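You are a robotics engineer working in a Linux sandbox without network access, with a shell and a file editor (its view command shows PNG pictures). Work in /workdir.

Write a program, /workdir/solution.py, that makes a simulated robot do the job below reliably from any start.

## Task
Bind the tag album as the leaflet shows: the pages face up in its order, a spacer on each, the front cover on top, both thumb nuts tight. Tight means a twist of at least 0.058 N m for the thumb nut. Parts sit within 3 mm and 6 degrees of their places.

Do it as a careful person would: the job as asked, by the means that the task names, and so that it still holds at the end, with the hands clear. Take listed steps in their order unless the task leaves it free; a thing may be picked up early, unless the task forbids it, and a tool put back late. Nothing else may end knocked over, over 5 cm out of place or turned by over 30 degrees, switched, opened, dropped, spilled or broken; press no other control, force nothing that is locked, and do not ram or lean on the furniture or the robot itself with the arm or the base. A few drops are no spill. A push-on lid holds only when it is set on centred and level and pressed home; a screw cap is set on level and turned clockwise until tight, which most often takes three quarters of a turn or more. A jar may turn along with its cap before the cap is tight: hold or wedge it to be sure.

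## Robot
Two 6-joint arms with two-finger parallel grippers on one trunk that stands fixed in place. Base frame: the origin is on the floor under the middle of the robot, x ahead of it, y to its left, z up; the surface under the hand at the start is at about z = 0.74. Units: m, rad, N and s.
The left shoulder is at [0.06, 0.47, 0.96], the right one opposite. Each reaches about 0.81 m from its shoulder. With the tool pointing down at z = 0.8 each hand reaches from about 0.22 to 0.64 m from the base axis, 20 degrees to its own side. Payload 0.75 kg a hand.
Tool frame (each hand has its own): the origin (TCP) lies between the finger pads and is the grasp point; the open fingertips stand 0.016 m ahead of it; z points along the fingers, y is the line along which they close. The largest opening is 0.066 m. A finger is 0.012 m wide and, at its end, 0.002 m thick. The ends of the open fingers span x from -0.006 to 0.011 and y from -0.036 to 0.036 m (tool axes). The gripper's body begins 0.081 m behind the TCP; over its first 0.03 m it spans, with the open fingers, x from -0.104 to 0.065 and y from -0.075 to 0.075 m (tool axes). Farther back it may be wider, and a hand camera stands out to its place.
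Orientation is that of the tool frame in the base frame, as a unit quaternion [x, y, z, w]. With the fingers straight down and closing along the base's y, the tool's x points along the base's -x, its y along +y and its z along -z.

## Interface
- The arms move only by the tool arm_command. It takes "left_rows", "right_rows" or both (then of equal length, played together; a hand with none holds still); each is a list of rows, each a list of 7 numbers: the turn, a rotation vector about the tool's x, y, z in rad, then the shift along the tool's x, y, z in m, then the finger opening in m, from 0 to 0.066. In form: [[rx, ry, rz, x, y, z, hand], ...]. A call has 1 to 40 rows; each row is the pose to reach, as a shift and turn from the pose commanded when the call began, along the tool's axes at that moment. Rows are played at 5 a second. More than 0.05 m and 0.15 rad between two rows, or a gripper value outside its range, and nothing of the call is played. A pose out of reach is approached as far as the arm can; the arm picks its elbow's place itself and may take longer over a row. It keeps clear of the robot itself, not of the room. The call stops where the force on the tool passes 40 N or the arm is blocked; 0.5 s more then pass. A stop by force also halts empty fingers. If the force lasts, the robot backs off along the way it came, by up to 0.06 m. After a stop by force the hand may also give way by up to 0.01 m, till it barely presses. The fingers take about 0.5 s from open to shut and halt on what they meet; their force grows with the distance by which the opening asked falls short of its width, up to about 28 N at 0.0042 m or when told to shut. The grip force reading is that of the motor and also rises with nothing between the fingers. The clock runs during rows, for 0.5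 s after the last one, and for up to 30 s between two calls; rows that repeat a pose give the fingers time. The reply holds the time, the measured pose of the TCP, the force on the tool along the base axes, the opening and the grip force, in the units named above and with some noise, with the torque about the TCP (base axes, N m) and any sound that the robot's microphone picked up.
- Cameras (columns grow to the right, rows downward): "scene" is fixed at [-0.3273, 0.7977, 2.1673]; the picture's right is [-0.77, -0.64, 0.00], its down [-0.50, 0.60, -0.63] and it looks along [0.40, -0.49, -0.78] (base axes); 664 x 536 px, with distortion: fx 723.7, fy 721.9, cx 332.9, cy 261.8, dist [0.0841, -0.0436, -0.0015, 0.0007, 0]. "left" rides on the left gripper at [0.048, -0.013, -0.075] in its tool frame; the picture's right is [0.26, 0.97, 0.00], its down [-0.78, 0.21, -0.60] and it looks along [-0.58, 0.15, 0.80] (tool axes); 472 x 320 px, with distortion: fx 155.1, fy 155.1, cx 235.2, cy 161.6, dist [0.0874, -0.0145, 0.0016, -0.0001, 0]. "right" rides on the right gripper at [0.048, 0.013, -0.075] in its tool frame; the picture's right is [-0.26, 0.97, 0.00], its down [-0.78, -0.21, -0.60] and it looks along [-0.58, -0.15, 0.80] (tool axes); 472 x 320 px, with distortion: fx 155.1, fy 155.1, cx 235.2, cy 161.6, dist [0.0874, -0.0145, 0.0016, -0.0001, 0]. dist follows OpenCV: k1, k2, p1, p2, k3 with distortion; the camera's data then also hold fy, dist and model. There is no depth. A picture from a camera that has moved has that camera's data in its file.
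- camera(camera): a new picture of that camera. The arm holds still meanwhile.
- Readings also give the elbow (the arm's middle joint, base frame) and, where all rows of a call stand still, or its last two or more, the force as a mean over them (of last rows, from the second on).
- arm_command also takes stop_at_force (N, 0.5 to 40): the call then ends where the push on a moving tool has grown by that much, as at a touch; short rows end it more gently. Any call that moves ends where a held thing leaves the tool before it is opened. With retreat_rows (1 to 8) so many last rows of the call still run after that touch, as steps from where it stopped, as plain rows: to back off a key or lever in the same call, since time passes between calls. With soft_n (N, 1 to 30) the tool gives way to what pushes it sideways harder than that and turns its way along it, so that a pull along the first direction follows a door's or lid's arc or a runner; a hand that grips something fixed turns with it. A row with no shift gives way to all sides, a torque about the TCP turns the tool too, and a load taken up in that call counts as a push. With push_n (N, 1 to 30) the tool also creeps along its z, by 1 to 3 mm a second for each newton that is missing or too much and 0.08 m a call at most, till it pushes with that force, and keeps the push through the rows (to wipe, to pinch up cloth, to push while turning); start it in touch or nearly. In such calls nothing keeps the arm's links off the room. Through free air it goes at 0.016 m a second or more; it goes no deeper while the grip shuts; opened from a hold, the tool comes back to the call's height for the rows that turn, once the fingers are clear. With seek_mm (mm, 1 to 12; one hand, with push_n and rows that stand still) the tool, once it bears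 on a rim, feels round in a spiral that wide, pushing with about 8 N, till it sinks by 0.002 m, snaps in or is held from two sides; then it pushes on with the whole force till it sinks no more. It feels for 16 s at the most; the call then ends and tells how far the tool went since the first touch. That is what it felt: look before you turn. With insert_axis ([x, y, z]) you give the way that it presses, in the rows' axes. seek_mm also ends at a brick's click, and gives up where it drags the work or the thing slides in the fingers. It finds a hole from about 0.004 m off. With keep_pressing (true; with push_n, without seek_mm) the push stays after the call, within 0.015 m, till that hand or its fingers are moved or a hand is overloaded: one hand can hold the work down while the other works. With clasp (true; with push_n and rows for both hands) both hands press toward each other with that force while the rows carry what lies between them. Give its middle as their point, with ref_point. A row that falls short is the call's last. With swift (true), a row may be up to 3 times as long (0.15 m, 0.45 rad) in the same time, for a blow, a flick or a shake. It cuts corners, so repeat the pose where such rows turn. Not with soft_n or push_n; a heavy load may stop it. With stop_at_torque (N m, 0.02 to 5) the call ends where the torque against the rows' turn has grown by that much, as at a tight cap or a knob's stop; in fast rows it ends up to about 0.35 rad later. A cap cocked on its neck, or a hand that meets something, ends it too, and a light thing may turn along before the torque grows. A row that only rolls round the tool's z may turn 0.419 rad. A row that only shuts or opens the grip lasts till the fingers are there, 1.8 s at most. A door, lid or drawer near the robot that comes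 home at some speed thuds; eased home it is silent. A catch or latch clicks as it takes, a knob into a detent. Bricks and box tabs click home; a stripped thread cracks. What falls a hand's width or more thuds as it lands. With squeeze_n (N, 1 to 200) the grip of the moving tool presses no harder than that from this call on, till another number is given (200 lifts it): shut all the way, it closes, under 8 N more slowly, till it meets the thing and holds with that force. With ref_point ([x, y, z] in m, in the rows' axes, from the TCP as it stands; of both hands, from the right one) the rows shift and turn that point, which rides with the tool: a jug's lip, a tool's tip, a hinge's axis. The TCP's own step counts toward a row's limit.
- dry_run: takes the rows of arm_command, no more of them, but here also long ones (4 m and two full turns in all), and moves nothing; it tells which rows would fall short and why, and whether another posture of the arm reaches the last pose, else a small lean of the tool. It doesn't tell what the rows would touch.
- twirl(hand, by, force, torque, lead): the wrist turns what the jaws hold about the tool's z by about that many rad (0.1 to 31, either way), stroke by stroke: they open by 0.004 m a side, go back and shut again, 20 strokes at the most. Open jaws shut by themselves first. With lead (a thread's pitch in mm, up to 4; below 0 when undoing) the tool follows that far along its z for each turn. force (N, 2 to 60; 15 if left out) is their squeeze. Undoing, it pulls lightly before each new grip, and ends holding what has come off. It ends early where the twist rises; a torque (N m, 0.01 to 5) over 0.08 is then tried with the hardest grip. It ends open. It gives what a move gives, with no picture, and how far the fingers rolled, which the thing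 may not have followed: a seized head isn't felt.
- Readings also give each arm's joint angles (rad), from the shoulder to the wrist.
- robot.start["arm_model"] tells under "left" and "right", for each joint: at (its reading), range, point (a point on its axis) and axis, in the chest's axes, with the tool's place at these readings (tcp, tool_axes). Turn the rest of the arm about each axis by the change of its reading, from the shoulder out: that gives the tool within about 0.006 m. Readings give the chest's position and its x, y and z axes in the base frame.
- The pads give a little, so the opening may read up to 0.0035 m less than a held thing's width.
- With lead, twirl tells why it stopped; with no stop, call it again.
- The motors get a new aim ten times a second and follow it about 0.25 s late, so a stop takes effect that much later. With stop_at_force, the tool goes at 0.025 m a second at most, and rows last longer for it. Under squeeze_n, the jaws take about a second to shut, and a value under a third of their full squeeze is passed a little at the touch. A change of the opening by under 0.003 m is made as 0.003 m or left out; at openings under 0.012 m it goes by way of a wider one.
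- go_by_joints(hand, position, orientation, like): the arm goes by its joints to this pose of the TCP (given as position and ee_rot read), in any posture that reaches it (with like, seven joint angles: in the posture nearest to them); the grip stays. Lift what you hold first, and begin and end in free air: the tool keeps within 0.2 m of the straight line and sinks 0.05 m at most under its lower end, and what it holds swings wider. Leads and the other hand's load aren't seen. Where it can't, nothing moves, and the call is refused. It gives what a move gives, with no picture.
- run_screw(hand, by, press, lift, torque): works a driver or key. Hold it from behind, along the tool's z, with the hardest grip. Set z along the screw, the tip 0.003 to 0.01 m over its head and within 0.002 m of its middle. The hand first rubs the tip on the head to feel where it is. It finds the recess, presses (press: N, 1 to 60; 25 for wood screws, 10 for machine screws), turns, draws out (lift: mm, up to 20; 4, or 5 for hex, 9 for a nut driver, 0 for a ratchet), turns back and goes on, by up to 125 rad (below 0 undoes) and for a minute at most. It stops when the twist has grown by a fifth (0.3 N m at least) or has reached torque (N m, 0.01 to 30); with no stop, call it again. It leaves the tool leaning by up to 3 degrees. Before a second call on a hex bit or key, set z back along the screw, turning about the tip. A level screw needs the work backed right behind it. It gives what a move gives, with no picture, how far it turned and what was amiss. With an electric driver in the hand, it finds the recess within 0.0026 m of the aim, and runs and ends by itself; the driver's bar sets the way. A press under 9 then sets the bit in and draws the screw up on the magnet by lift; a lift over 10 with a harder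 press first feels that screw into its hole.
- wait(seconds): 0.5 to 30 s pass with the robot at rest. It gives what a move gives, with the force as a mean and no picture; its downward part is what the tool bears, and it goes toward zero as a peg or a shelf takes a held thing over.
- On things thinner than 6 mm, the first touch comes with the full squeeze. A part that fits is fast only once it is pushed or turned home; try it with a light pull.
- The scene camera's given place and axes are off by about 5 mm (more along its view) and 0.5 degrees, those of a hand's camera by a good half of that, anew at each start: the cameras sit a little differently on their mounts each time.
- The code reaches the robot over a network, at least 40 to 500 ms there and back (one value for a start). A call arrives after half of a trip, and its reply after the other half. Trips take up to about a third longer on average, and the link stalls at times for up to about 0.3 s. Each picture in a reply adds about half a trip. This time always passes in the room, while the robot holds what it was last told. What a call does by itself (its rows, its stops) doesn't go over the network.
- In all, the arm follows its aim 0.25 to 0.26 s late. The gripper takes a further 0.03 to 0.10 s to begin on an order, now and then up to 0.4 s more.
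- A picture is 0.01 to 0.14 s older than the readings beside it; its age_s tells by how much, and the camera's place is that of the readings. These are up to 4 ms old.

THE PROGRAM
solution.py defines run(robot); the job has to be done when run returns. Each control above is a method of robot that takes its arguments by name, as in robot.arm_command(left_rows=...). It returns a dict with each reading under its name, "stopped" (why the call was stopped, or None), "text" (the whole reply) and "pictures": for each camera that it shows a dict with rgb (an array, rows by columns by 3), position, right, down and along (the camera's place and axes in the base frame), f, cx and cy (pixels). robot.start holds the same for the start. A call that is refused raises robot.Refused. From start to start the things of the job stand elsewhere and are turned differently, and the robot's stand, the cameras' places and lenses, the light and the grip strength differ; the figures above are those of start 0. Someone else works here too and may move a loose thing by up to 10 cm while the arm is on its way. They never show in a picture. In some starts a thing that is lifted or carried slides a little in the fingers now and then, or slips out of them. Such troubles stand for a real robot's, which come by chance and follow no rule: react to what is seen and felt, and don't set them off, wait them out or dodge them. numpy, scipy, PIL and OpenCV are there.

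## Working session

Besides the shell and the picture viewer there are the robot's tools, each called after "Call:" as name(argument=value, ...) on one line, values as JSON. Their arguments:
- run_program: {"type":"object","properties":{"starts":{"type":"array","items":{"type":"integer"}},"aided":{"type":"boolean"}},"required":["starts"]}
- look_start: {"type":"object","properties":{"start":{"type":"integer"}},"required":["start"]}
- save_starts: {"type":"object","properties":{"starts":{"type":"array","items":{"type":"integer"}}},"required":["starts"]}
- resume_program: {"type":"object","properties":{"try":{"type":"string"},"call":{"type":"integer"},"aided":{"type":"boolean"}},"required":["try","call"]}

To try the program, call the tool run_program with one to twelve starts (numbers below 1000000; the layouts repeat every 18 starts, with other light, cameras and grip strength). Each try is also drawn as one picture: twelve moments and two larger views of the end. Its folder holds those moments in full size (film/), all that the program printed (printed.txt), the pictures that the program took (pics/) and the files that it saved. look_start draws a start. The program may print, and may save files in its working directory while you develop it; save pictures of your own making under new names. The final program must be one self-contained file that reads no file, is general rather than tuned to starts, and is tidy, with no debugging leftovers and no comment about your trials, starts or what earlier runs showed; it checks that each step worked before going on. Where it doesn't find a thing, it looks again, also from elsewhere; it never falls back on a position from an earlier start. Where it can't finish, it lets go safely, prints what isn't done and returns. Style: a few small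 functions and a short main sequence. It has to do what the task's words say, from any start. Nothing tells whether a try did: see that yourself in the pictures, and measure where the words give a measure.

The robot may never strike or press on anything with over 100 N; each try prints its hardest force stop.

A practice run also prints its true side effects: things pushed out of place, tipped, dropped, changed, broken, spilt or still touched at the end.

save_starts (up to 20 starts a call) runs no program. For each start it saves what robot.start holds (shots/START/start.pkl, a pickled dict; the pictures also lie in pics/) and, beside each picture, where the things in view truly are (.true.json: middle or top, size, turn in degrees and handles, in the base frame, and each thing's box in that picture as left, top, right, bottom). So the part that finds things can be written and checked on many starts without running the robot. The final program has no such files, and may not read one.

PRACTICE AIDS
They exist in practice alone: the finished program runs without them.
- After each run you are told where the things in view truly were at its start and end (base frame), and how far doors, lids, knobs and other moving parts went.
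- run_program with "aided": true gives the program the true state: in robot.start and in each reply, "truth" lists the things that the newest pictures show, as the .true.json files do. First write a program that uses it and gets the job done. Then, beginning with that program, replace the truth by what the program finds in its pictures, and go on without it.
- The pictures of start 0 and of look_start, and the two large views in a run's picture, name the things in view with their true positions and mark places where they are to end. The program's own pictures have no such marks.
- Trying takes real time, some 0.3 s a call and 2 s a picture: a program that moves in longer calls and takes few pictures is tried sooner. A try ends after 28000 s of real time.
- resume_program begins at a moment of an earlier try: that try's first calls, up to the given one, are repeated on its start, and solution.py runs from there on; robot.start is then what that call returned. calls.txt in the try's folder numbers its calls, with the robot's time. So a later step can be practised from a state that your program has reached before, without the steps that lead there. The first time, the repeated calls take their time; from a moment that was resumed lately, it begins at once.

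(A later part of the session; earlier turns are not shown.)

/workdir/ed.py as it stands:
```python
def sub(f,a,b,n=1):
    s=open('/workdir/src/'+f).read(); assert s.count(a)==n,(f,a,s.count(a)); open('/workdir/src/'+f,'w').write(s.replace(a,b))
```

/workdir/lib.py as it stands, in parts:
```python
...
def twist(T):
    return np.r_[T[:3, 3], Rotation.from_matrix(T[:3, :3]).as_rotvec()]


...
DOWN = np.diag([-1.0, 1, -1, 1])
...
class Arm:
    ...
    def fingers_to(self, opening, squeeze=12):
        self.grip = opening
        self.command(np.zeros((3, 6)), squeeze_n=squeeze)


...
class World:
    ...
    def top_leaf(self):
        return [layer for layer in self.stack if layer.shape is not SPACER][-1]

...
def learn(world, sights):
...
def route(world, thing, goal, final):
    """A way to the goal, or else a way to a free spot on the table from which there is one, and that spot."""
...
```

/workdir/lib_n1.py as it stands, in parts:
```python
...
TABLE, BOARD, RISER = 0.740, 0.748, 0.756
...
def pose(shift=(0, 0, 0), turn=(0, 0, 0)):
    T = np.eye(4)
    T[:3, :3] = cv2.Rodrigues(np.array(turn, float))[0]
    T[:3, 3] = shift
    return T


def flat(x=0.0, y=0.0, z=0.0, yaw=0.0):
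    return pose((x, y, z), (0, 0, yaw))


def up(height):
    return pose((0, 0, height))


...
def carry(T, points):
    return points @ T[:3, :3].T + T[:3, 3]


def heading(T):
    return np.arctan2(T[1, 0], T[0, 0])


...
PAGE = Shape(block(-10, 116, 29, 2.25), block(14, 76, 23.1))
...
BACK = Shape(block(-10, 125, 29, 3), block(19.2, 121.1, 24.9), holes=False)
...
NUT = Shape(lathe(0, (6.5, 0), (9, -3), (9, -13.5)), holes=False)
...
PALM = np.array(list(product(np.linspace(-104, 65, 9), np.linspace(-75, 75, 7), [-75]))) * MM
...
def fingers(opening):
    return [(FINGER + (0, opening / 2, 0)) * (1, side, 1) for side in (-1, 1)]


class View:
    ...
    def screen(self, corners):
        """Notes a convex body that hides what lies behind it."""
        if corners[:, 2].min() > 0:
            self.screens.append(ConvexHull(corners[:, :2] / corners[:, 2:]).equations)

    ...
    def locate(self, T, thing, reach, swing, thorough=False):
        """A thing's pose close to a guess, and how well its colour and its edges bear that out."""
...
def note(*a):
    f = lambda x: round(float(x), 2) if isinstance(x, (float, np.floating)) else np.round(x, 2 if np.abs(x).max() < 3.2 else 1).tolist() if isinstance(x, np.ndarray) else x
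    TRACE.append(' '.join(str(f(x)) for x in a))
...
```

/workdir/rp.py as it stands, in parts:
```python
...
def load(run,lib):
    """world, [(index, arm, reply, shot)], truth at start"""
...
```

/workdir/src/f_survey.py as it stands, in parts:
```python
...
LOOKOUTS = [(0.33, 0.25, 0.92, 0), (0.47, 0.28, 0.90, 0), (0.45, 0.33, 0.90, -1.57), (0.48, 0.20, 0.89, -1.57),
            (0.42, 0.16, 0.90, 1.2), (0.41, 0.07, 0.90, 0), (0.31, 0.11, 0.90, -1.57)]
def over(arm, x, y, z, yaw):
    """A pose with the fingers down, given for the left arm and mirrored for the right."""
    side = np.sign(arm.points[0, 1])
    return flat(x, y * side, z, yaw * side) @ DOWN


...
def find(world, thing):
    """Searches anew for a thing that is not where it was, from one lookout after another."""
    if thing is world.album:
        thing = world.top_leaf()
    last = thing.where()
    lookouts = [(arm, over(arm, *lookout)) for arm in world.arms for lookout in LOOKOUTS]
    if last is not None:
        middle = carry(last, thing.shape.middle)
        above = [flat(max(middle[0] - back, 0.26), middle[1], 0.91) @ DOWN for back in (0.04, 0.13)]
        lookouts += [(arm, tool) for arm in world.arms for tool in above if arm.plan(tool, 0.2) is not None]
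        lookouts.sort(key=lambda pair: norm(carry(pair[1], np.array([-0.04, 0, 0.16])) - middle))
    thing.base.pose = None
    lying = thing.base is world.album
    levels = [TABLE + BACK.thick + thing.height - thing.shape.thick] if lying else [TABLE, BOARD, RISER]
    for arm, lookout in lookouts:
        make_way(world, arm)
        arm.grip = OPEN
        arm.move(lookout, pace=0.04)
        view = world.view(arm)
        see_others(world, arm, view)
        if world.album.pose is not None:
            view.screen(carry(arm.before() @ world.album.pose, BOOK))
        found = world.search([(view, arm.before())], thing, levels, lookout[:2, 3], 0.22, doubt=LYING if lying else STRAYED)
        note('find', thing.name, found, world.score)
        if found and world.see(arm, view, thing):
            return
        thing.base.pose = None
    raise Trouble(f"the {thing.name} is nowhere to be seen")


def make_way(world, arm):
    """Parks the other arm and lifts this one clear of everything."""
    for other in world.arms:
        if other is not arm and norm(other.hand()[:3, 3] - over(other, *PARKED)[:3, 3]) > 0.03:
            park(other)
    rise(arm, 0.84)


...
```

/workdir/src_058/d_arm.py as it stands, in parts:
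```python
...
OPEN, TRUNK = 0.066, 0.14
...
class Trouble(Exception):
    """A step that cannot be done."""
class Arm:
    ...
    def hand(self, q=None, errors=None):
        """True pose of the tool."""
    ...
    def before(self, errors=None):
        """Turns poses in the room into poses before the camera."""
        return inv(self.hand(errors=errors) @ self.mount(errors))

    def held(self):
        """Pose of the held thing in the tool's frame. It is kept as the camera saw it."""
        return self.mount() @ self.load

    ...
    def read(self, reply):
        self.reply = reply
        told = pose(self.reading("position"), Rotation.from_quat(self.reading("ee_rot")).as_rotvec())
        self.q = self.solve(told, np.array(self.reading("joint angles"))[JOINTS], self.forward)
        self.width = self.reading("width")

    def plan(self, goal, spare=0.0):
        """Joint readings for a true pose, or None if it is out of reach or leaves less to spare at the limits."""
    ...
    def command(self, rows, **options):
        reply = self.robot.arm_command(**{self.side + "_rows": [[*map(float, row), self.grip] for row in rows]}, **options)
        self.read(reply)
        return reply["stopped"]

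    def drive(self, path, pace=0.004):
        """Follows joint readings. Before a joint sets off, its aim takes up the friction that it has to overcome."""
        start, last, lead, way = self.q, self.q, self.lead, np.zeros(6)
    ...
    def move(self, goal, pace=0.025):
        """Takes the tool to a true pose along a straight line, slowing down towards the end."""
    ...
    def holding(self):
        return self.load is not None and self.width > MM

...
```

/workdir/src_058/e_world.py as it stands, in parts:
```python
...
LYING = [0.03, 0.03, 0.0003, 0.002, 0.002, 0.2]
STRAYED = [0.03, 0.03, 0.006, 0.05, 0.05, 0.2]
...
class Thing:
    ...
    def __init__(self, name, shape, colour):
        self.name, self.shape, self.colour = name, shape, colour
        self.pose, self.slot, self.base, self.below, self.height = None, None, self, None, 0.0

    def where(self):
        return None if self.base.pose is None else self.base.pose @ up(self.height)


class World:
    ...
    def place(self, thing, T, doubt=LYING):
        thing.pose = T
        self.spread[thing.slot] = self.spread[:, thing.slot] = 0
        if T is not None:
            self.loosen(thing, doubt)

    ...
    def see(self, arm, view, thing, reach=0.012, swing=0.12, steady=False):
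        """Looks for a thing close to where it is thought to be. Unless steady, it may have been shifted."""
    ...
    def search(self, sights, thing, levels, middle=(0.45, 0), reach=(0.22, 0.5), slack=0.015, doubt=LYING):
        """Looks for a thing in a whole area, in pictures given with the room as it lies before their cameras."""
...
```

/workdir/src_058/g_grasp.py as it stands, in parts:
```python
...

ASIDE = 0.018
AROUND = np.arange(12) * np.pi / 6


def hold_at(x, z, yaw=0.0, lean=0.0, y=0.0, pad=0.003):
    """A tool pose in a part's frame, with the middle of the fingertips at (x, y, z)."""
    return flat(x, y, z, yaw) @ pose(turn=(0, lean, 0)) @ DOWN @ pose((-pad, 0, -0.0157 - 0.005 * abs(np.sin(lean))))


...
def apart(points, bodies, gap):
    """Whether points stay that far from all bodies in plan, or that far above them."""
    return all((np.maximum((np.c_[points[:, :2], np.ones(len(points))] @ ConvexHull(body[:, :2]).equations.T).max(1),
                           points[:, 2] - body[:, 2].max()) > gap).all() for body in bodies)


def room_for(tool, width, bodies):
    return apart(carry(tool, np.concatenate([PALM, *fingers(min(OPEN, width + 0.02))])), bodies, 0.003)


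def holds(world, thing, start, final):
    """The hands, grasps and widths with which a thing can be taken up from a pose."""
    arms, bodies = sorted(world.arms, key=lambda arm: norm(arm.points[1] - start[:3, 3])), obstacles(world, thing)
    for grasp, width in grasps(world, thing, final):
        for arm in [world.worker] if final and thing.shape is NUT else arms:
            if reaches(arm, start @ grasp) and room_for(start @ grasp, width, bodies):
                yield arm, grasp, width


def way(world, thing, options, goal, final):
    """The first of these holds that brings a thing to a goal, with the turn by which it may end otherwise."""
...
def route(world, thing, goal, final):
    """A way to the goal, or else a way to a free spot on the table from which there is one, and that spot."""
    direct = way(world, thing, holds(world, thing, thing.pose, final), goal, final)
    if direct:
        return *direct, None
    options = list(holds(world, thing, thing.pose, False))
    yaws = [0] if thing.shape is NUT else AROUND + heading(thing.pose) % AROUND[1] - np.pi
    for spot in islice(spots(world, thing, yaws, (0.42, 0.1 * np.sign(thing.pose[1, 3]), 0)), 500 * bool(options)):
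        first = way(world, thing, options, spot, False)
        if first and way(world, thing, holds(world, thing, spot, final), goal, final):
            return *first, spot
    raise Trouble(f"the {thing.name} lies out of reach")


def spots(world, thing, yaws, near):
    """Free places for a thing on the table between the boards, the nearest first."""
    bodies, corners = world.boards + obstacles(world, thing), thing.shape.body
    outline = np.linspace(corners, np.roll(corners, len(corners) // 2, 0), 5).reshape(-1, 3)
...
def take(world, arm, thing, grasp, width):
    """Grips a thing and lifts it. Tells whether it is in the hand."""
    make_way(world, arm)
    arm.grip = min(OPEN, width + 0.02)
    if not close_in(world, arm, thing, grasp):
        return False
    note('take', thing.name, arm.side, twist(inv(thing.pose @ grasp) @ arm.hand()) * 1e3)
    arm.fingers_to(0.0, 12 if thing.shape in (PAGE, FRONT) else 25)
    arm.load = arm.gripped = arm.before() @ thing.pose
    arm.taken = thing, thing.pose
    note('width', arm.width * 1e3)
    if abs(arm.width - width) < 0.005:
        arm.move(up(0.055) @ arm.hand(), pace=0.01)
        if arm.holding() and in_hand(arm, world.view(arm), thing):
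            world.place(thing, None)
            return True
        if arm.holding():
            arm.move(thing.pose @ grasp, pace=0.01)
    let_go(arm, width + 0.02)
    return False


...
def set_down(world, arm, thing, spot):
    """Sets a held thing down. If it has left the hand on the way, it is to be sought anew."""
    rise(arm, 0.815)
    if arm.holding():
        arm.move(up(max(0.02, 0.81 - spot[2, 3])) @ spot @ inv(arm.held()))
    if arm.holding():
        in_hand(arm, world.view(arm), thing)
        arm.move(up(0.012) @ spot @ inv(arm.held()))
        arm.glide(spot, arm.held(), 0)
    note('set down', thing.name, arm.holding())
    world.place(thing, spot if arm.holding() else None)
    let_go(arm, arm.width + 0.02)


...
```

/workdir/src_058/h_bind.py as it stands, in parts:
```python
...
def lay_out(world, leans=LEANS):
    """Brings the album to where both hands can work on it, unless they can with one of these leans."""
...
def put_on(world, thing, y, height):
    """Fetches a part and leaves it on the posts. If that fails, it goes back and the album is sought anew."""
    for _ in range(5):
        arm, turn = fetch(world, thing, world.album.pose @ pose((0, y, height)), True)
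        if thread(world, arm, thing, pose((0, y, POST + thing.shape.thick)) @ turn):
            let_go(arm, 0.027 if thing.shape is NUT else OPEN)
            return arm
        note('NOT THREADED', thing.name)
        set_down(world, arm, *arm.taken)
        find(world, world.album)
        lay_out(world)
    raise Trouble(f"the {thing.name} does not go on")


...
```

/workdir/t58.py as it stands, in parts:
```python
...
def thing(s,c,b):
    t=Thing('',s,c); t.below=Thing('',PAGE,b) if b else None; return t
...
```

View /workdir/v/a.png

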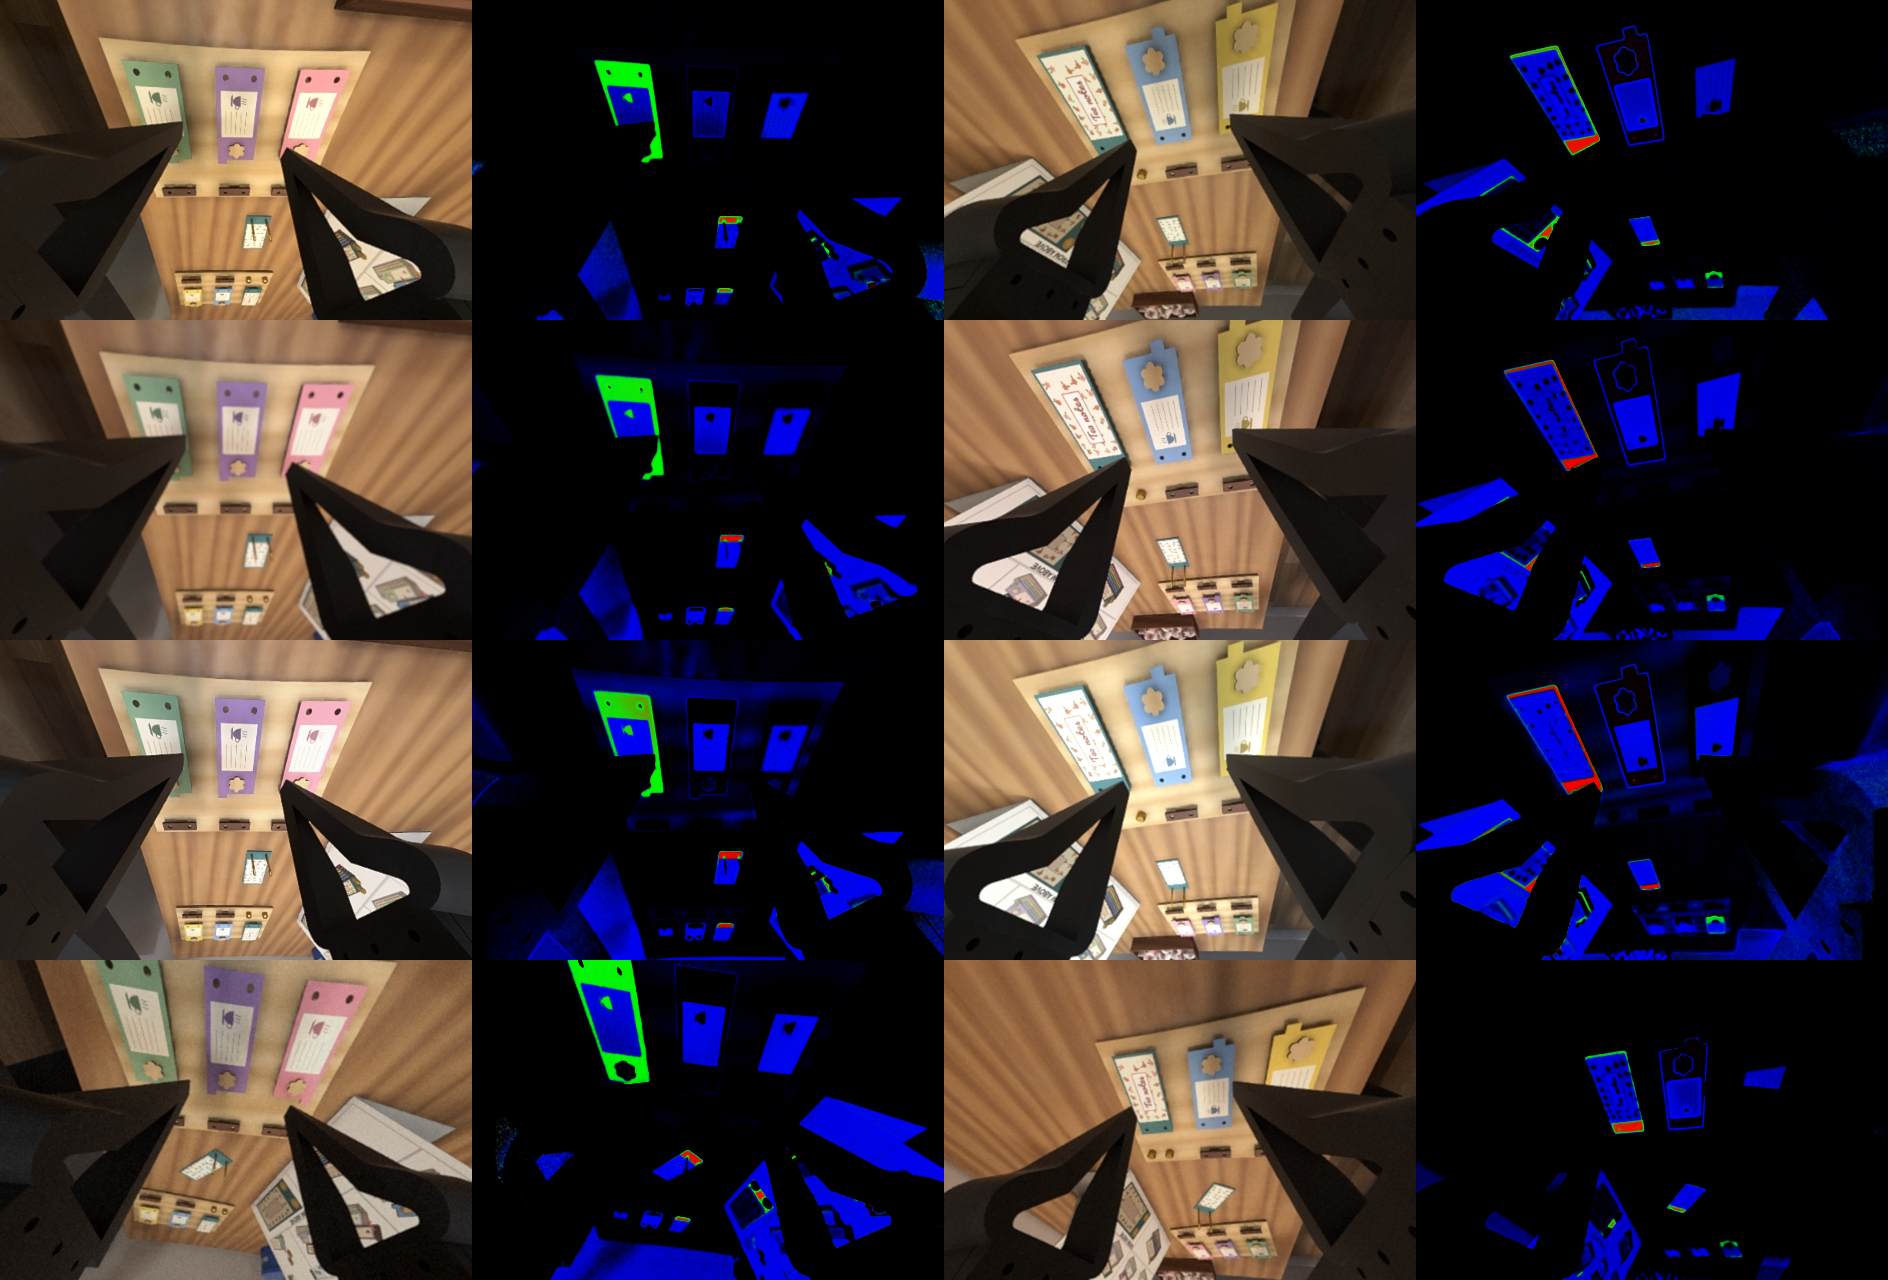

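```bash
cd /workdir && python3 - <<'E'
from ed import sub
sub('f_survey.py','''    last = thing.where()
    lookouts = [(arm, over(arm, *lookout)) for arm in world.arms for lookout in LOOKOUTS]
''','''    last = thing.base.carried if thing.where() is None else thing.where()
    lookouts = [(arm, over(arm, *lookout)) for arm in world.arms for lookout in LOOKOUTS]
''')
sub('f_survey.py','''        if world.album.pose is not None:
            view.screen(''','''        if world.album.pose is not None and thing.shape is not PAGE:
            view.screen(''')
sub('f_survey.py','''        found = world.search([(view, arm.before())], thing, levels, lookout[:2, 3], 0.22, doubt=LYING if lying else STRAYED)
        note('find', thing.name, found, world.score)
        if found and world.see(arm, view, thing):
            return
        thing.base.pose = None
    raise Trouble(f"the {thing.name} is nowhere to be seen")
''','''        found = world.search([(view, arm.before())], thing, levels, lookout[:2, 3], 0.22, doubt=doubt)
        note('find', thing.name, found, world.score)
        if found and world.see(arm, view, thing) and (thing.shape.label is None or tell_ends(world, thing, doubt)):
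            return
        thing.base.pose = None
    raise Trouble(f"the {thing.name} is nowhere to be seen")


def tell_ends(world, thing, doubt):
    """From afar a leaf's two ends look alike, so a close look decides. Tells whether it shows the leaf."""
    T = thing.where()
    ends = [T, T @ pose(2 * thing.shape.middle, (0, 0, np.pi))]
    for lean, end, arm in product((0, 0.3, -0.3), ends, world.arms):
        tool = flat(*end[:2, 3], 0.82, heading(end)) @ hold_at(0.04, 0, 0, lean)
        if arm.plan(tool, 0.2) is not None:
            make_way(world, arm)
            arm.move(tool)
            view = world.view(arm)
            best = max(ends, key=lambda end: sum(view.locate(arm.before() @ end, thing, 0.025, 0.2, True)[1:]))
            note('ends', best is T, [view.locate(arm.before() @ end, thing, 0.025, 0.2, True)[1:] for end in ends])
            world.place(thing.base, best @ up(-thing.height), doubt)
            return world.see(arm, view, thing, 0.025, 0.2)
    return True
''')
sub('f_survey.py','''    lying = thing.base is world.album
    levels = [TABLE + BACK.thick + thing.height - thing.shape.thick] if lying else [TABLE, BOARD, RISER]
''','''    levels, doubt = [TABLE, BOARD, RISER], STRAYED
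    if thing.base is world.album:
        levels, doubt = [TABLE + BACK.thick + thing.height - thing.shape.thick], LYING
''')
sub('e_world.py','''        self.pose, self.slot, self.base, self.below, self.height = None, None, self, None, 0.0
''','''        self.pose, self.carried, self.slot = None, None, None
        self.base, self.below, self.height = self, None, 0.0
''')
sub('d_arm.py','''        self.read(reply)
        return reply["stopped"]
''','''        self.read(reply)
        if self.holding():
            self.taken[0].carried = self.hand() @ self.held()
        return reply["stopped"]
''')
sub('g_grasp.py','''        arm.move(up(0.055) @ arm.hand(), pace=0.01)''','''        arm.move(up(CARRY + thing.shape.thick - thing.pose[2, 3]) @ arm.hand(), pace=0.01)''')
sub('g_grasp.py','''ASIDE = 0.018
''','''ASIDE = 0.018
CARRY = 0.814  # what is carried at this height clears the posts
''')
sub('g_grasp.py','''        arm.move(up(max(0.02, 0.81 - spot[2, 3])) @ spot @ inv(arm.held()))''','''        arm.move(up(CARRY + thing.shape.thick - spot[2, 3]) @ spot @ inv(arm.held()))''')
sub('g_grasp.py','''def room_for(tool, width, bodies):
    return apart(carry(tool, np.concatenate([PALM, *fingers(min(OPEN, width + 0.02))])), bodies, 0.003)


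def holds(world, thing, start, final):''','''def room_for(tool, width, bodies, gap=0.003):
    tips = np.concatenate(fingers(min(OPEN, width + 0.02)))
    return apart(carry(tool, PALM), bodies, 0.003) and apart(carry(tool, tips), bodies, gap)


def holds(world, thing, start, final, gap=0.003):''')
sub('g_grasp.py','''room_for(start @ grasp, width, bodies):''','''room_for(start @ grasp, width, bodies, gap):''')
sub('g_grasp.py','''    direct = way(world, thing, holds(world, thing, thing.pose, final), goal, final)
    if direct:
        return *direct, None
    options = list(holds(world, thing, thing.pose, False))
    yaws = [0] if thing.shape is NUT else AROUND + heading(thing.pose) % AROUND[1] - np.pi
    for spot in islice(spots(world, thing, yaws, (0.42, 0.1 * np.sign(thing.pose[1, 3]), 0)), 500 * bool(options)):
        first = way(world, thing, options, spot, False)
        if first and way(world, thing, holds(world, thing, spot, final), goal, final):
            return *first, spot
''','''    yaws = [0] if thing.shape is NUT else AROUND + heading(thing.pose) % AROUND[1] - np.pi
    for gap in (0.003, -0.006, -0.03):  # where a thing has fallen against another, a finger has to go down between them
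        direct = way(world, thing, holds(world, thing, thing.pose, final, gap), goal, final)
        if direct:
            return *direct, None
        options = list(holds(world, thing, thing.pose, False, gap))
        for spot in islice(spots(world, thing, yaws, (0.42, 0.1 * np.sign(thing.pose[1, 3]), 0)), 500 * bool(options)):
            first = way(world, thing, options, spot, False)
            if first and way(world, thing, holds(world, thing, spot, final), goal, final):
                return *first, spot
''')
sub('h_bind.py','''        note('NOT THREADED', thing.name)
        set_down(world, arm, *arm.taken)
        find(world, world.album)
        lay_out(world)
''','''        note('NOT THREADED', thing.name)
        set_down(world, arm, *arm.taken)
        if thing.pose is not None:
            find(world, world.album)
            lay_out(world)
''')
sub('h_bind.py','''    """Fetches a part and leaves it on the posts. If that fails, it goes back and the album is sought anew."""
    for _ in range(5):''','''    """Fetches a part and leaves it on the posts. If it does not go on, it goes back and the album is sought anew."""
    for _ in range(6):''')
E
sh mk.sh; grep -n "def set_down" -A16 src/g_grasp.py; grep -n "def take" -A24 src/g_grasp.py
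```

```text
181:def set_down(world, arm, thing, spot):
182-    """Sets a held thing down. If it has left the hand on the way, it is to be sought anew."""
183-    rise(arm, 0.815)
184-    if arm.holding():
185-        arm.move(up(CARRY + thing.shape.thick - spot[2, 3]) @ spot @ inv(arm.held()))
186-    if arm.holding():
187-        in_hand(arm, world.view(arm), thing)
188-        arm.move(up(0.012) @ spot @ inv(arm.held()))
189-        arm.glide(spot, arm.held(), 0)
190-    note('set down', thing.name, arm.holding())
191-    world.place(thing, spot if arm.holding() else None)
192-    let_go(arm, arm.width + 0.02)
193-
194-
195-def fetch(world, thing, goal, final):
196-    """Gets a thing into a hand that reaches the goal with it, if need be by way of a free spot on the table."""
197-    for _ in range(8):
153:def take(world, arm, thing, grasp, width):
154-    """Grips a thing and lifts it. Tells whether it is in the hand."""
155-    make_way(world, arm)
156-    arm.grip = min(OPEN, width + 0.02)
157-    if not close_in(world, arm, thing, grasp):
158-        return False
159-    note('take', thing.name, arm.side, twist(inv(thing.pose @ grasp) @ arm.hand()) * 1e3)
160-    arm.fingers_to(0.0, 12 if thing.shape in (PAGE, FRONT) else 25)
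161-    arm.load = arm.gripped = arm.before() @ thing.pose
162-    arm.taken = thing, thing.pose
163-    note('width', arm.width * 1e3)
164-    if abs(arm.width - width) < 0.005:
165-        arm.move(up(CARRY + thing.shape.thick - thing.pose[2, 3]) @ arm.hand(), pace=0.01)
166-        if arm.holding() and in_hand(arm, world.view(arm), thing):
167-            world.place(thing, None)
168-            return True
169-        if arm.holding():
170-            arm.move(thing.pose @ grasp, pace=0.01)
171-    let_go(arm, width + 0.02)
172-    return False
173-
174-
175-def let_go(arm, opening=OPEN):
176-    arm.fingers_to(min(opening, OPEN))
177-    arm.load = None
```

```bash
cd /workdir && python3 - <<'E'
from ed import sub
sub('g_grasp.py','''    arm.fingers_to(min(opening, OPEN))
    arm.load = None
''','''    arm.load = None
    arm.fingers_to(min(opening, OPEN))
''')
E
sh mk.sh; cat > t78.py <<'E'
import rp,lib,numpy as np,time
from lib import *
W,S=rp.load('runs/058_start606',lib)
learn(W,[s[1:] for s in S[:14]])
T=W.things; al=W.album
al.pose=flat(0.322,0.031,0.743,np.radians(83))@pose(-BACK.middle)
for t,h in ((T[1],0.00225),(T[2],0.00725)):
    t.pose=None; t.base,t.below,t.height=al,W.top_leaf(),h; W.stack.append(t)
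y=T[3]; y.pose=flat(0.368,0.014,0.748,np.radians(-87))@pose(-PAGE.middle)
t0=time.time(); r=route(W,y,al.pose@up(0.0095),True); print(r[0].side,twist(r[1]@DOWN).round(3),twist(r[4]).round(3),time.time()-t0)
E
python3 t78.py; cp main_dev.py solution.py; cat ev2.sh
```

```text
#!/bin/sh
for d in runs/$1_*; do echo -n "${d#runs/}: "; grep -nE "NOT|EASE|PULL|find|set down [fpstygb][^a]|STOPPED|None$" $d/trace.txt | grep -vE "torque|SNAP|see " | sed 's/stopped in row//; s/thumb //' | cut -c1-60 | tr '\n' '|' | cut -c1-${2:-600}; echo; done | grep -v '^$'
Traceback (most recent call last):
  File "/workdir/t78.py", line 10, in <module>
    t0=time.time(); r=route(W,y,al.pose@up(0.0095),True); print(r[0].side,twist(r[1]@DOWN).round(3),twist(r[4]).round(3),time.time()-t0)
                                                                                                    ~~~~~^^^^^^
  File "/workdir/lib.py", line 39, in twist
    return np.r_[T[:3, 3], Rotation.from_matrix(T[:3, :3]).as_rotvec()]
                 ~^^^^^^^
TypeError: 'NoneType' object is not subscriptable
```

Call:
run_program(starts=[600,604,606,608,610,611,612,613,614,615], aided=true)

```text
start 600: the program ran to its end; ended at 2165 s after 1597 calls; force stops 0; side effects: none; picture: runs/061_start600/film.png
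truly, at the start (base frame, m): back cover middle [0.512, -0.055, 0.767], turned -58.0 degrees; album page middle [0.6, 0.259, 0.76], turned -86.0 degrees; spine spacer middle [0.409, 0.116, 0.758], turned -86.0 degrees; album page middle [0.375, -0.377, 0.76], turned -89.0 degrees; spine spacer middle [0.509, 0.123, 0.758], turned -86.0 degrees; album page middle [0.4, 0.245, 0.76], turned -86.0 degrees; spine spacer middle [0.608, 0.129, 0.758], turned -86.0 degrees; album page middle [0.475, -0.376, 0.76], turned -89.0 degrees; spine spacer middle [0.373, -0.247, 0.758], turned -89.0 degrees; album page middle [0.5, 0.252, 0.76], turned -86.0 degrees; spine spacer middle [0.473, -0.246, 0.758], turned -89.0 degrees; front cover middle [0.575, -0.375, 0.757], turned -89.0 degrees; thumb nut middle [0.548, -0.251, 0.755], turned 91.0 degrees; thumb nut middle [0.607, -0.27, 0.755], turned -147.0 degrees; cover board middle [0.474, -0.341, 0.748], turned -89.0 degrees; page board middle [0.502, 0.217, 0.748], turned -86.0 degrees
truly, at the end (base frame, m): back cover middle [0.378, 0.016, 0.767], turned 63.0 degrees; album page middle [0.377, 0.017, 0.746], turned 64.0 degrees; spine spacer middle [0.352, -0.035, 0.755], turned -116.0 degrees; album page middle [0.377, 0.017, 0.754], turned 64.0 degrees; spine spacer middle [0.352, -0.035, 0.763], turned -116.0 degrees; album page middle [0.377, 0.017, 0.761], turned 65.0 degrees; spine spacer middle [0.352, -0.034, 0.777], turned 63.0 degrees; album page middle [0.377, 0.017, 0.769], turned 64.0 degrees; spine spacer middle [0.352, -0.035, 0.77], turned 64.0 degrees; album page middle [0.378, 0.016, 0.776], turned 63.0 degrees; spine spacer middle [0.352, -0.035, 0.748], turned 64.0 degrees; front cover middle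 [0.378, 0.016, 0.781], turned 63.0 degrees; thumb nut middle [0.368, -0.043, 0.79], turned -94.0 degrees; thumb nut middle [0.337, -0.028, 0.79], turned -32.0 degrees; cover board middle [0.474, -0.341, 0.748], turned -89.0 degrees; page board middle [0.507, 0.221, 0.748], turned -86.0 degrees
DONE
cpu 82

start 604: the program ran to its end; ended at 2141 s after 1512 calls; force stops 0; side effects: none; picture: runs/061_start604/film.png
truly, at the start (base frame, m): back cover middle [0.507, 0.055, 0.767], turned -123.0 degrees; album page middle [0.592, 0.336, 0.76], turned -88.0 degrees; spine spacer middle [0.397, 0.199, 0.758], turned -88.0 degrees; album page middle [0.375, -0.28, 0.76], turned -90.0 degrees; spine spacer middle [0.496, 0.203, 0.758], turned -88.0 degrees; album page middle [0.392, 0.329, 0.76], turned -88.0 degrees; spine spacer middle [0.596, 0.206, 0.758], turned -88.0 degrees; album page middle [0.475, -0.28, 0.76], turned -90.0 degrees; spine spacer middle [0.375, -0.15, 0.758], turned -90.0 degrees; album page middle [0.492, 0.332, 0.76], turned -88.0 degrees; spine spacer middle [0.475, -0.15, 0.758], turned -90.0 degrees; front cover middle [0.575, -0.28, 0.757], turned -90.0 degrees; thumb nut middle [0.566, -0.143, 0.755], turned 25.0 degrees; thumb nut middle [0.618, -0.148, 0.755], turned -80.0 degrees; page board middle [0.493, 0.297, 0.748], turned -88.0 degrees; cover board middle [0.475, -0.245, 0.748], turned -90.0 degrees
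truly, at the end (base frame, m): album page middle [0.37, 0.041, 0.746], turned 76.0 degrees; album page middle [0.368, 0.042, 0.754], turned 78.0 degrees; album page middle [0.369, 0.042, 0.761], turned 78.0 degrees; album page middle [0.368, 0.042, 0.769], turned 78.0 degrees; album page middle [0.37, 0.042, 0.776], turned 77.0 degrees; front cover middle [0.369, 0.042, 0.782], turned 77.0 degrees; thumb nut middle [0.374, -0.018, 0.79], turned 48.0 degrees; thumb nut middle [0.341, -0.01, 0.79], turned -58.0 degrees; page board middle [0.494, 0.297, 0.748], turned -88.0 degrees; cover board middle [0.475, -0.245, 0.748], turned -90.0 degrees; tea towel middle [0.676, 0.567, 0.761], its own corners [[0.557, 0.638, 0.747], [0.557, 0.482, 0.759], [0.793, 0.496, 0.747], [0.793, 0.637, 0.747]], 32% lying open; linen tray middle [0.675, 0.565, 0.76], turned -90.0 degrees
DONE
cpu 77

start 606: the program ran to its end; ended at 2331 s after 1554 calls; force stops 0; side effects: none; picture: runs/061_start606/film.png
truly, at the start (base frame, m): back cover middle [0.403, 0.025, 0.767], turned -22.0 degrees; album page middle [0.541, 0.34, 0.76], turned -95.0 degrees; spine spacer middle [0.331, 0.228, 0.758], turned -95.0 degrees; album page middle [0.344, -0.274, 0.76], turned -94.0 degrees; spine spacer middle [0.431, 0.219, 0.758], turned -95.0 degrees; album page middle [0.342, 0.357, 0.76], turned -95.0 degrees; spine spacer middle [0.53, 0.211, 0.758], turned -95.0 degrees; album page middle [0.443, -0.28, 0.76], turned -94.0 degrees; spine spacer middle [0.352, -0.144, 0.758], turned -94.0 degrees; album page middle [0.442, 0.349, 0.76], turned -95.0 degrees; spine spacer middle [0.451, -0.15, 0.758], turned -94.0 degrees; front cover middle [0.543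, -0.286, 0.757], turned -94.0 degrees; thumb nut middle [0.526, -0.16, 0.755], turned 86.0 degrees; thumb nut middle [0.593, -0.144, 0.755], turned -90.0 degrees; cover board middle [0.445, -0.245, 0.748], turned -94.0 degrees; page board middle [0.439, 0.314, 0.748], turned -95.0 degrees
truly, at the end (base frame, m): back cover middle [0.328, 0.033, 0.767], turned 65.0 degrees; album page middle [0.327, 0.033, 0.746], turned 67.0 degrees; album page middle [0.325, 0.034, 0.754], turned 68.0 degrees; album page middle [0.325, 0.034, 0.761], turned 68.0 degrees; album page middle [0.325, 0.034, 0.769], turned 68.0 degrees; spine spacer middle [0.304, -0.019, 0.77], turned 67.0 degrees; album page middle [0.326, 0.034, 0.776], turned 67.0 degrees; front cover middle [0.327, 0.034, 0.781], turned 66.0 degrees; thumb nut middle [0.32, -0.026, 0.79], turned -97.0 degrees; thumb nut middle [0.289, -0.012, 0.79], turned -92.0 degrees; page board middle [0.442, 0.314, 0.748], turned -95.0 degrees; cover board middle [0.446, -0.245, 0.748], turned -94.0 degrees; tea towel middle [0.626, 0.567, 0.761], its own corners [[0.507, 0.638, 0.747], [0.507, 0.482, 0.759], [0.743, 0.496, 0.747], [0.743, 0.637, 0.747]], 32% lying open; linen tray middle [0.625, 0.565, 0.76], turned -90.0 degrees
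DONE
cpu 82

start 608: the program ran to its end; ended at 2886 s after 1584 calls; force stops 0; side effects: none; picture: runs/061_start608/film.png
truly, at the start (base frame, m): back cover middle [0.486, 0.064, 0.767], turned -108.0 degrees; album page middle [0.528, 0.343, 0.76], turned -87.0 degrees; spine spacer middle [0.336, 0.202, 0.758], turned -87.0 degrees; album page middle [0.345, -0.283, 0.76], turned -84.0 degrees; spine spacer middle [0.436, 0.208, 0.758], turned -87.0 degrees; album page middle [0.329, 0.332, 0.76], turned -87.0 degrees; spine spacer middle [0.536, 0.214, 0.758], turned -87.0 degrees; album page middle [0.445, -0.273, 0.76], turned -84.0 degrees; spine spacer middle [0.332, -0.154, 0.758], turned -84.0 degrees; album page middle [0.429, 0.338, 0.76], turned -87.0 degrees; spine spacer middle [0.431, -0.143, 0.758], turned -84.0 degrees; front cover middle [0.544, -0.262, 0.757], turned -84.0 degrees; thumb nut middle [0.527, -0.15, 0.755], turned -73.0 degrees; thumb nut middle [0.558, -0.135, 0.755], turned 96.0 degrees; cover board middle [0.441, -0.238, 0.748], turned -84.0 degrees; page board middle [0.431, 0.303, 0.748], turned -87.0 degrees
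truly, at the end (base frame, m): back cover middle [0.348, 0.03, 0.767], turned 67.0 degrees; album page middle [0.348, 0.03, 0.746], turned 68.0 degrees; album page middle [0.346, 0.03, 0.754], turned 68.0 degrees; spine spacer middle [0.325, -0.023, 0.763], turned -112.0 degrees; album page middle [0.347, 0.03, 0.761], turned 68.0 degrees; album page middle [0.347, 0.03, 0.769], turned 68.0 degrees; album page middle [0.348, 0.029, 0.776], turned 66.0 degrees; front cover middle [0.348, 0.029, 0.781], turned 66.0 degrees; thumb nut middle [0.31, -0.016, 0.79], turned 100.0 degrees; thumb nut middle [0.341, -0.029, 0.79], turned 117.0 degrees; page board middle [0.431, 0.303, 0.748], turned -87.0 degrees; cover board middle [0.441, -0.238, 0.748], turned -84.0 degrees; tea towel middle [0.626, 0.567, 0.761], its own corners [[0.507, 0.638, 0.747], [0.507, 0.482, 0.759], [0.743, 0.496, 0.747], [0.743, 0.637, 0.747]], 32% lying open; linen tray middle [0.625, 0.565, 0.76], turned -90.0 degrees
DONE
cpu 77

start 610: the program ran to its end; ended at 2162 s after 1581 calls; force stops 1, the hardest at 40 N; side effects: none; picture: runs/061_start610/film.png
truly, at the start (base frame, m): back cover middle [0.504, 0.061, 0.767], turned 65.0 degrees; album page middle [0.574, 0.337, 0.76], turned -87.0 degrees; spine spacer middle [0.381, 0.196, 0.758], turned -87.0 degrees; album page middle [0.388, -0.274, 0.76], turned -93.0 degrees; spine spacer middle [0.481, 0.202, 0.758], turned -87.0 degrees; album page middle [0.374, 0.326, 0.76], turned -87.0 degrees; spine spacer middle [0.581, 0.208, 0.758], turned -87.0 degrees; album page middle [0.488, -0.279, 0.76], turned -93.0 degrees; spine spacer middle [0.395, -0.144, 0.758], turned -93.0 degrees; album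 page middle [0.474, 0.332, 0.76], turned -87.0 degrees; spine spacer middle [0.495, -0.15, 0.758], turned -93.0 degrees; front cover middle [0.588, -0.284, 0.757], turned -93.0 degrees; thumb nut middle [0.559, -0.147, 0.755], turned -122.0 degrees; thumb nut middle [0.602, -0.167, 0.755], turned -33.0 degrees; page board middle [0.476, 0.297, 0.748], turned -87.0 degrees; cover board middle [0.49, -0.244, 0.748], turned -93.0 degrees
truly, at the end (base frame, m): back cover middle [0.375, 0.032, 0.767], turned 67.0 degrees; album page middle [0.373, 0.032, 0.746], turned 69.0 degrees; spine spacer middle [0.353, -0.021, 0.748], turned -111.0 degrees; album page middle [0.374, 0.032, 0.754], turned 68.0 degrees; spine spacer middle [0.352, -0.02, 0.755], turned -113.0 degrees; album page middle [0.374, 0.032, 0.761], turned 67.0 degrees; spine spacer middle [0.352, -0.021, 0.77], turned -113.0 degrees; album page middle [0.374, 0.033, 0.769], turned 68.0 degrees; spine spacer middle [0.352, -0.021, 0.763], turned 67.0 degrees; album page middle [0.376, 0.032, 0.776], turned 66.0 degrees; spine spacer middle [0.352, -0.02, 0.777], turned 66.0 degrees; front cover middle [0.375, 0.032, 0.781], turned 66.0 degrees; thumb nut middle [0.369, -0.027, 0.79], turned 60.0 degrees; thumb nut middle [0.337, -0.014, 0.79], turned -26.0 degrees; page board middle [0.476, 0.297, 0.748], turned -87.0 degrees; cover board middle [0.49, -0.244, 0.748], turned -93.0 degrees
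DONE
cpu 82

start 611: the program ran to its end; ended at 2109 s after 1474 calls; force stops 0; side effects: none; picture: runs/061_start611/film.png
truly, at the start (base frame, m): back cover middle [0.444, 0.0, 0.767], turned 96.0 degrees; album page middle [0.511, 0.362, 0.76], turned -77.0 degrees; spine spacer middle [0.347, 0.189, 0.758], turned -77.0 degrees; album page middle [0.34, -0.281, 0.76], turned -85.0 degrees; spine spacer middle [0.444, 0.213, 0.758], turned -77.0 degrees; album page middle [0.317, 0.316, 0.76], turned -77.0 degrees; spine spacer middle [0.541, 0.236, 0.758], turned -77.0 degrees; album page middle [0.439, -0.272, 0.76], turned -85.0 degrees; spine spacer middle [0.328, -0.152, 0.758], turned -85.0 degrees; album page middle [0.414, 0.339, 0.76], turned -77.0 degrees; spine spacer middle [0.428, -0.143, 0.758], turned -85.0 degrees; front cover middle [0.539, -0.263, 0.757], turned -85.0 degrees; thumb nut middle [0.503, -0.141, 0.755], turned 95.0 degrees; thumb nut middle [0.545, -0.156, 0.755], turned 1.0 degrees; page board middle [0.422, 0.305, 0.748], turned -77.0 degrees; cover board middle [0.436, -0.237, 0.748], turned -85.0 degrees
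truly, at the end (base frame, m): back cover middle [0.319, 0.051, 0.767], turned 68.0 degrees; album page middle [0.317, 0.052, 0.746], turned 69.0 degrees; album page middle [0.316, 0.052, 0.754], turned 70.0 degrees; album page middle [0.316, 0.052, 0.761], turned 69.0 degrees; album page middle [0.317, 0.052, 0.769], turned 69.0 degrees; album page middle [0.318, 0.051, 0.776], turned 68.0 degrees; front cover middle [0.317, 0.052, 0.781], turned 68.0 degrees; thumb nut middle [0.281, 0.005, 0.79], turned 91.0 degrees; thumb nut middle [0.313, -0.008, 0.79], turned -82.0 degrees; page board middle [0.422, 0.305, 0.748], turned -77.0 degrees; cover board middle [0.436, -0.237, 0.748], turned -85.0 degrees; tea towel middle [0.625, 0.567, 0.761], its own corners [[0.507, 0.638, 0.747], [0.507, 0.482, 0.759], [0.743, 0.496, 0.747], [0.742, 0.637, 0.747]], 32% lying open; linen tray middle [0.625, 0.565, 0.76], turned -90.0 degrees
DONE
cpu 72

start 612: the program ran to its end; ended at 2220 s after 1532 calls; force stops 0; side effects: none; picture: runs/061_start612/film.png
truly, at the start (base frame, m): back cover middle [0.538, 0.015, 0.767], turned -88.0 degrees; album page middle [0.561, 0.307, 0.76], turned -87.0 degrees; spine spacer middle [0.369, 0.165, 0.758], turned -87.0 degrees; album page middle [0.375, -0.33, 0.76], turned -90.0 degrees; spine spacer middle [0.469, 0.171, 0.758], turned -87.0 degrees; album page middle [0.362, 0.295, 0.76], turned -87.0 degrees; spine spacer middle [0.569, 0.177, 0.758], turned -87.0 degrees; album page middle [0.475, -0.33, 0.76], turned -90.0 degrees; spine spacer middle [0.375, -0.2, 0.758], turned -90.0 degrees; album page middle [0.462, 0.301, 0.76], turned -87.0 degrees; spine spacer middle [0.475,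 -0.2, 0.758], turned -90.0 degrees; front cover middle [0.575, -0.33, 0.757], turned -90.0 degrees; thumb nut middle [0.55, -0.205, 0.755], turned 90.0 degrees; thumb nut middle [0.602, -0.205, 0.755], turned 90.0 degrees; page board middle [0.464, 0.266, 0.748], turned -87.0 degrees; cover board middle [0.475, -0.295, 0.748], turned -90.0 degrees
truly, at the end (base frame, m): back cover middle [0.35, 0.039, 0.767], turned 80.0 degrees; album page middle [0.35, 0.039, 0.746], turned 80.0 degrees; album page middle [0.349, 0.039, 0.754], turned 81.0 degrees; spine spacer middle [0.34, -0.017, 0.755], turned -99.0 degrees; album page middle [0.348, 0.039, 0.761], turned 81.0 degrees; spine spacer middle [0.339, -0.017, 0.77], turned -99.0 degrees; album page middle [0.348, 0.039, 0.769], turned 81.0 degrees; spine spacer middle [0.339, -0.016, 0.778], turned 80.0 degrees; album page middle [0.348, 0.04, 0.776], turned 81.0 degrees; front cover middle [0.348, 0.04, 0.781], turned 81.0 degrees; thumb nut middle [0.357, -0.02, 0.79], turned -80.0 degrees; thumb nut middle [0.323, -0.014, 0.79], turned 112.0 degrees; cover board middle [0.475, -0.295, 0.748], turned -90.0 degrees; page board middle [0.464, 0.266, 0.748], turned -87.0 degrees; tea towel middle [0.676, 0.517, 0.761], its own corners [[0.557, 0.588, 0.747], [0.557, 0.432, 0.759], [0.793, 0.446, 0.747], [0.793, 0.587, 0.747]], 32% lying open; linen tray middle [0.675, 0.515, 0.76], turned -90.0 degrees
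DONE
cpu 70

start 613: the program ran to its end; ended at 2335 s after 1481 calls; force stops 0; side effects: none; picture: runs/061_start613/film.png
truly, at the start (base frame, m): back cover middle [0.42, 0.038, 0.767], turned -112.0 degrees; album page middle [0.514, 0.354, 0.76], turned -73.0 degrees; spine spacer middle [0.36, 0.172, 0.758], turned -73.0 degrees; album page middle [0.335, -0.282, 0.76], turned -88.0 degrees; spine spacer middle [0.456, 0.201, 0.758], turned -73.0 degrees; album page middle [0.322, 0.297, 0.76], turned -73.0 degrees; spine spacer middle [0.551, 0.23, 0.758], turned -73.0 degrees; album page middle [0.435, -0.279, 0.76], turned -88.0 degrees; spine spacer middle [0.331, -0.152, 0.758], turned -88.0 degrees; album page middle [0.418, 0.326, 0.76], turned -73.0 degrees; spine spacer middle [0.431, -0.149, 0.758], turned -88.0 degrees; front cover middle [0.535, -0.276, 0.757], turned -88.0 degrees; thumb nut middle [0.499, -0.145, 0.755], turned -128.0 degrees; thumb nut middle [0.545, -0.132, 0.755], turned -131.0 degrees; cover board middle [0.434, -0.244, 0.748], turned -88.0 degrees; page board middle [0.428, 0.292, 0.748], turned -73.0 degrees
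truly, at the end (base frame, m): back cover middle [0.31, 0.049, 0.767], turned 79.0 degrees; album page middle [0.31, 0.049, 0.746], turned 79.0 degrees; album page middle [0.308, 0.049, 0.754], turned 80.0 degrees; album page middle [0.309, 0.048, 0.761], turned 80.0 degrees; album page middle [0.309, 0.049, 0.769], turned 81.0 degrees; album page middle [0.309, 0.049, 0.776], turned 80.0 degrees; front cover middle [0.309, 0.049, 0.782], turned 79.0 degrees; thumb nut middle [0.282, -0.004, 0.79], turned -84.0 degrees; thumb nut middle [0.316, -0.01, 0.79], turned -90.0 degrees; page board middle [0.428, 0.292, 0.748], turned -73.0 degrees; cover board middle [0.434, -0.244, 0.748], turned -88.0 degrees; tea towel middle [0.626, 0.567, 0.761], its own corners [[0.507, 0.638, 0.747], [0.507, 0.482, 0.759], [0.743, 0.496, 0.747], [0.743, 0.637, 0.747]], 32% lying open; linen tray middle [0.625, 0.565, 0.76], turned -90.0 degrees
DONE
cpu 70

start 614: the program ran to its end; ended at 3202 s after 1808 calls; force stops 0; side effects: none; picture: runs/061_start614/film.png
truly, at the start (base frame, m): back cover middle [0.443, 0.029, 0.767], turned -83.0 degrees; album page middle [0.545, 0.314, 0.76], turned -103.0 degrees; spine spacer middle [0.32, 0.233, 0.758], turned -103.0 degrees; album page middle [0.325, -0.28, 0.76], turned -90.0 degrees; spine spacer middle [0.418, 0.21, 0.758], turned -103.0 degrees; album page middle [0.35, 0.36, 0.76], turned -103.0 degrees; spine spacer middle [0.515, 0.187, 0.758], turned -103.0 degrees; album page middle [0.425, -0.28, 0.76], turned -90.0 degrees; spine spacer middle [0.325, -0.15, 0.758], turned -90.0 degrees; album page middle [0.447, 0.337, 0.76], turned -103.0 degrees; spine spacer middle [0.425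, -0.15, 0.758], turned -90.0 degrees; front cover middle [0.525, -0.28, 0.757], turned -90.0 degrees; thumb nut middle [0.517, -0.141, 0.755], turned -164.0 degrees; thumb nut middle [0.552, -0.155, 0.755], turned 90.0 degrees; cover board middle [0.425, -0.245, 0.748], turned -90.0 degrees; page board middle [0.439, 0.303, 0.748], turned -103.0 degrees
truly, at the end (base frame, m): back cover middle [0.306, 0.044, 0.767], turned 52.0 degrees; album page middle [0.307, 0.044, 0.746], turned 52.0 degrees; album page middle [0.306, 0.045, 0.754], turned 52.0 degrees; album page middle [0.306, 0.045, 0.761], turned 52.0 degrees; album page middle [0.306, 0.045, 0.769], turned 52.0 degrees; album page middle [0.306, 0.045, 0.776], turned 52.0 degrees; front cover middle [0.306, 0.045, 0.781], turned 51.0 degrees; thumb nut middle [0.257, 0.01, 0.79], turned 0.0 degrees; thumb nut middle [0.284, -0.011, 0.79], turned 146.0 degrees; page board middle [0.439, 0.303, 0.748], turned -103.0 degrees; cover board middle [0.425, -0.245, 0.748], turned -90.0 degrees; tea towel middle [0.626, 0.567, 0.761], its own corners [[0.507, 0.638, 0.747], [0.507, 0.482, 0.759], [0.743, 0.496, 0.747], [0.743, 0.637, 0.747]], 32% lying open; linen tray middle [0.625, 0.565, 0.76], turned -90.0 degrees
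DONE
cpu 75

start 615: the program ran to its end; ended at 2150 s after 1519 calls; force stops 0; side effects: none; picture: runs/061_start615/film.png
truly, at the start (base frame, m): back cover middle [0.43, 0.043, 0.767], turned -86.0 degrees; album page middle [0.511, 0.348, 0.76], turned -87.0 degrees; spine spacer middle [0.319, 0.207, 0.758], turned -87.0 degrees; album page middle [0.325, -0.28, 0.76], turned -90.0 degrees; spine spacer middle [0.419, 0.212, 0.758], turned -87.0 degrees; album page middle [0.312, 0.337, 0.76], turned -87.0 degrees; spine spacer middle [0.519, 0.218, 0.758], turned -87.0 degrees; album page middle [0.425, -0.28, 0.76], turned -90.0 degrees; spine spacer middle [0.325, -0.15, 0.758], turned -90.0 degrees; album page middle [0.412, 0.342, 0.76], turned -87.0 degrees; spine spacer middle [0.425, -0.15, 0.758], turned -90.0 degrees; front cover middle [0.525, -0.28, 0.757], turned -90.0 degrees; thumb nut middle [0.5, -0.155, 0.755], turned 90.0 degrees; thumb nut middle [0.551, -0.17, 0.755], turned -83.0 degrees; page board middle [0.414, 0.307, 0.748], turned -87.0 degrees; cover board middle [0.425, -0.245, 0.748], turned -90.0 degrees
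truly, at the end (base frame, m): album page middle [0.305, 0.044, 0.776], turned 71.0 degrees; front cover middle [0.307, 0.044, 0.781], turned 70.0 degrees; thumb nut middle [0.272, -0.004, 0.79], turned 88.0 degrees; thumb nut middle [0.304, -0.016, 0.79], turned 112.0 degrees; page board middle [0.413, 0.307, 0.748], turned -87.0 degrees; cover board middle [0.425, -0.246, 0.748], turned -90.0 degrees; tea towel middle [0.626, 0.567, 0.761], its own corners [[0.507, 0.638, 0.747], [0.507, 0.482, 0.759], [0.743, 0.496, 0.747], [0.743, 0.637, 0.747]], 32% lying open; linen tray middle [0.625, 0.565, 0.76], turned -90.0 degrees
DONE
cpu 75
```

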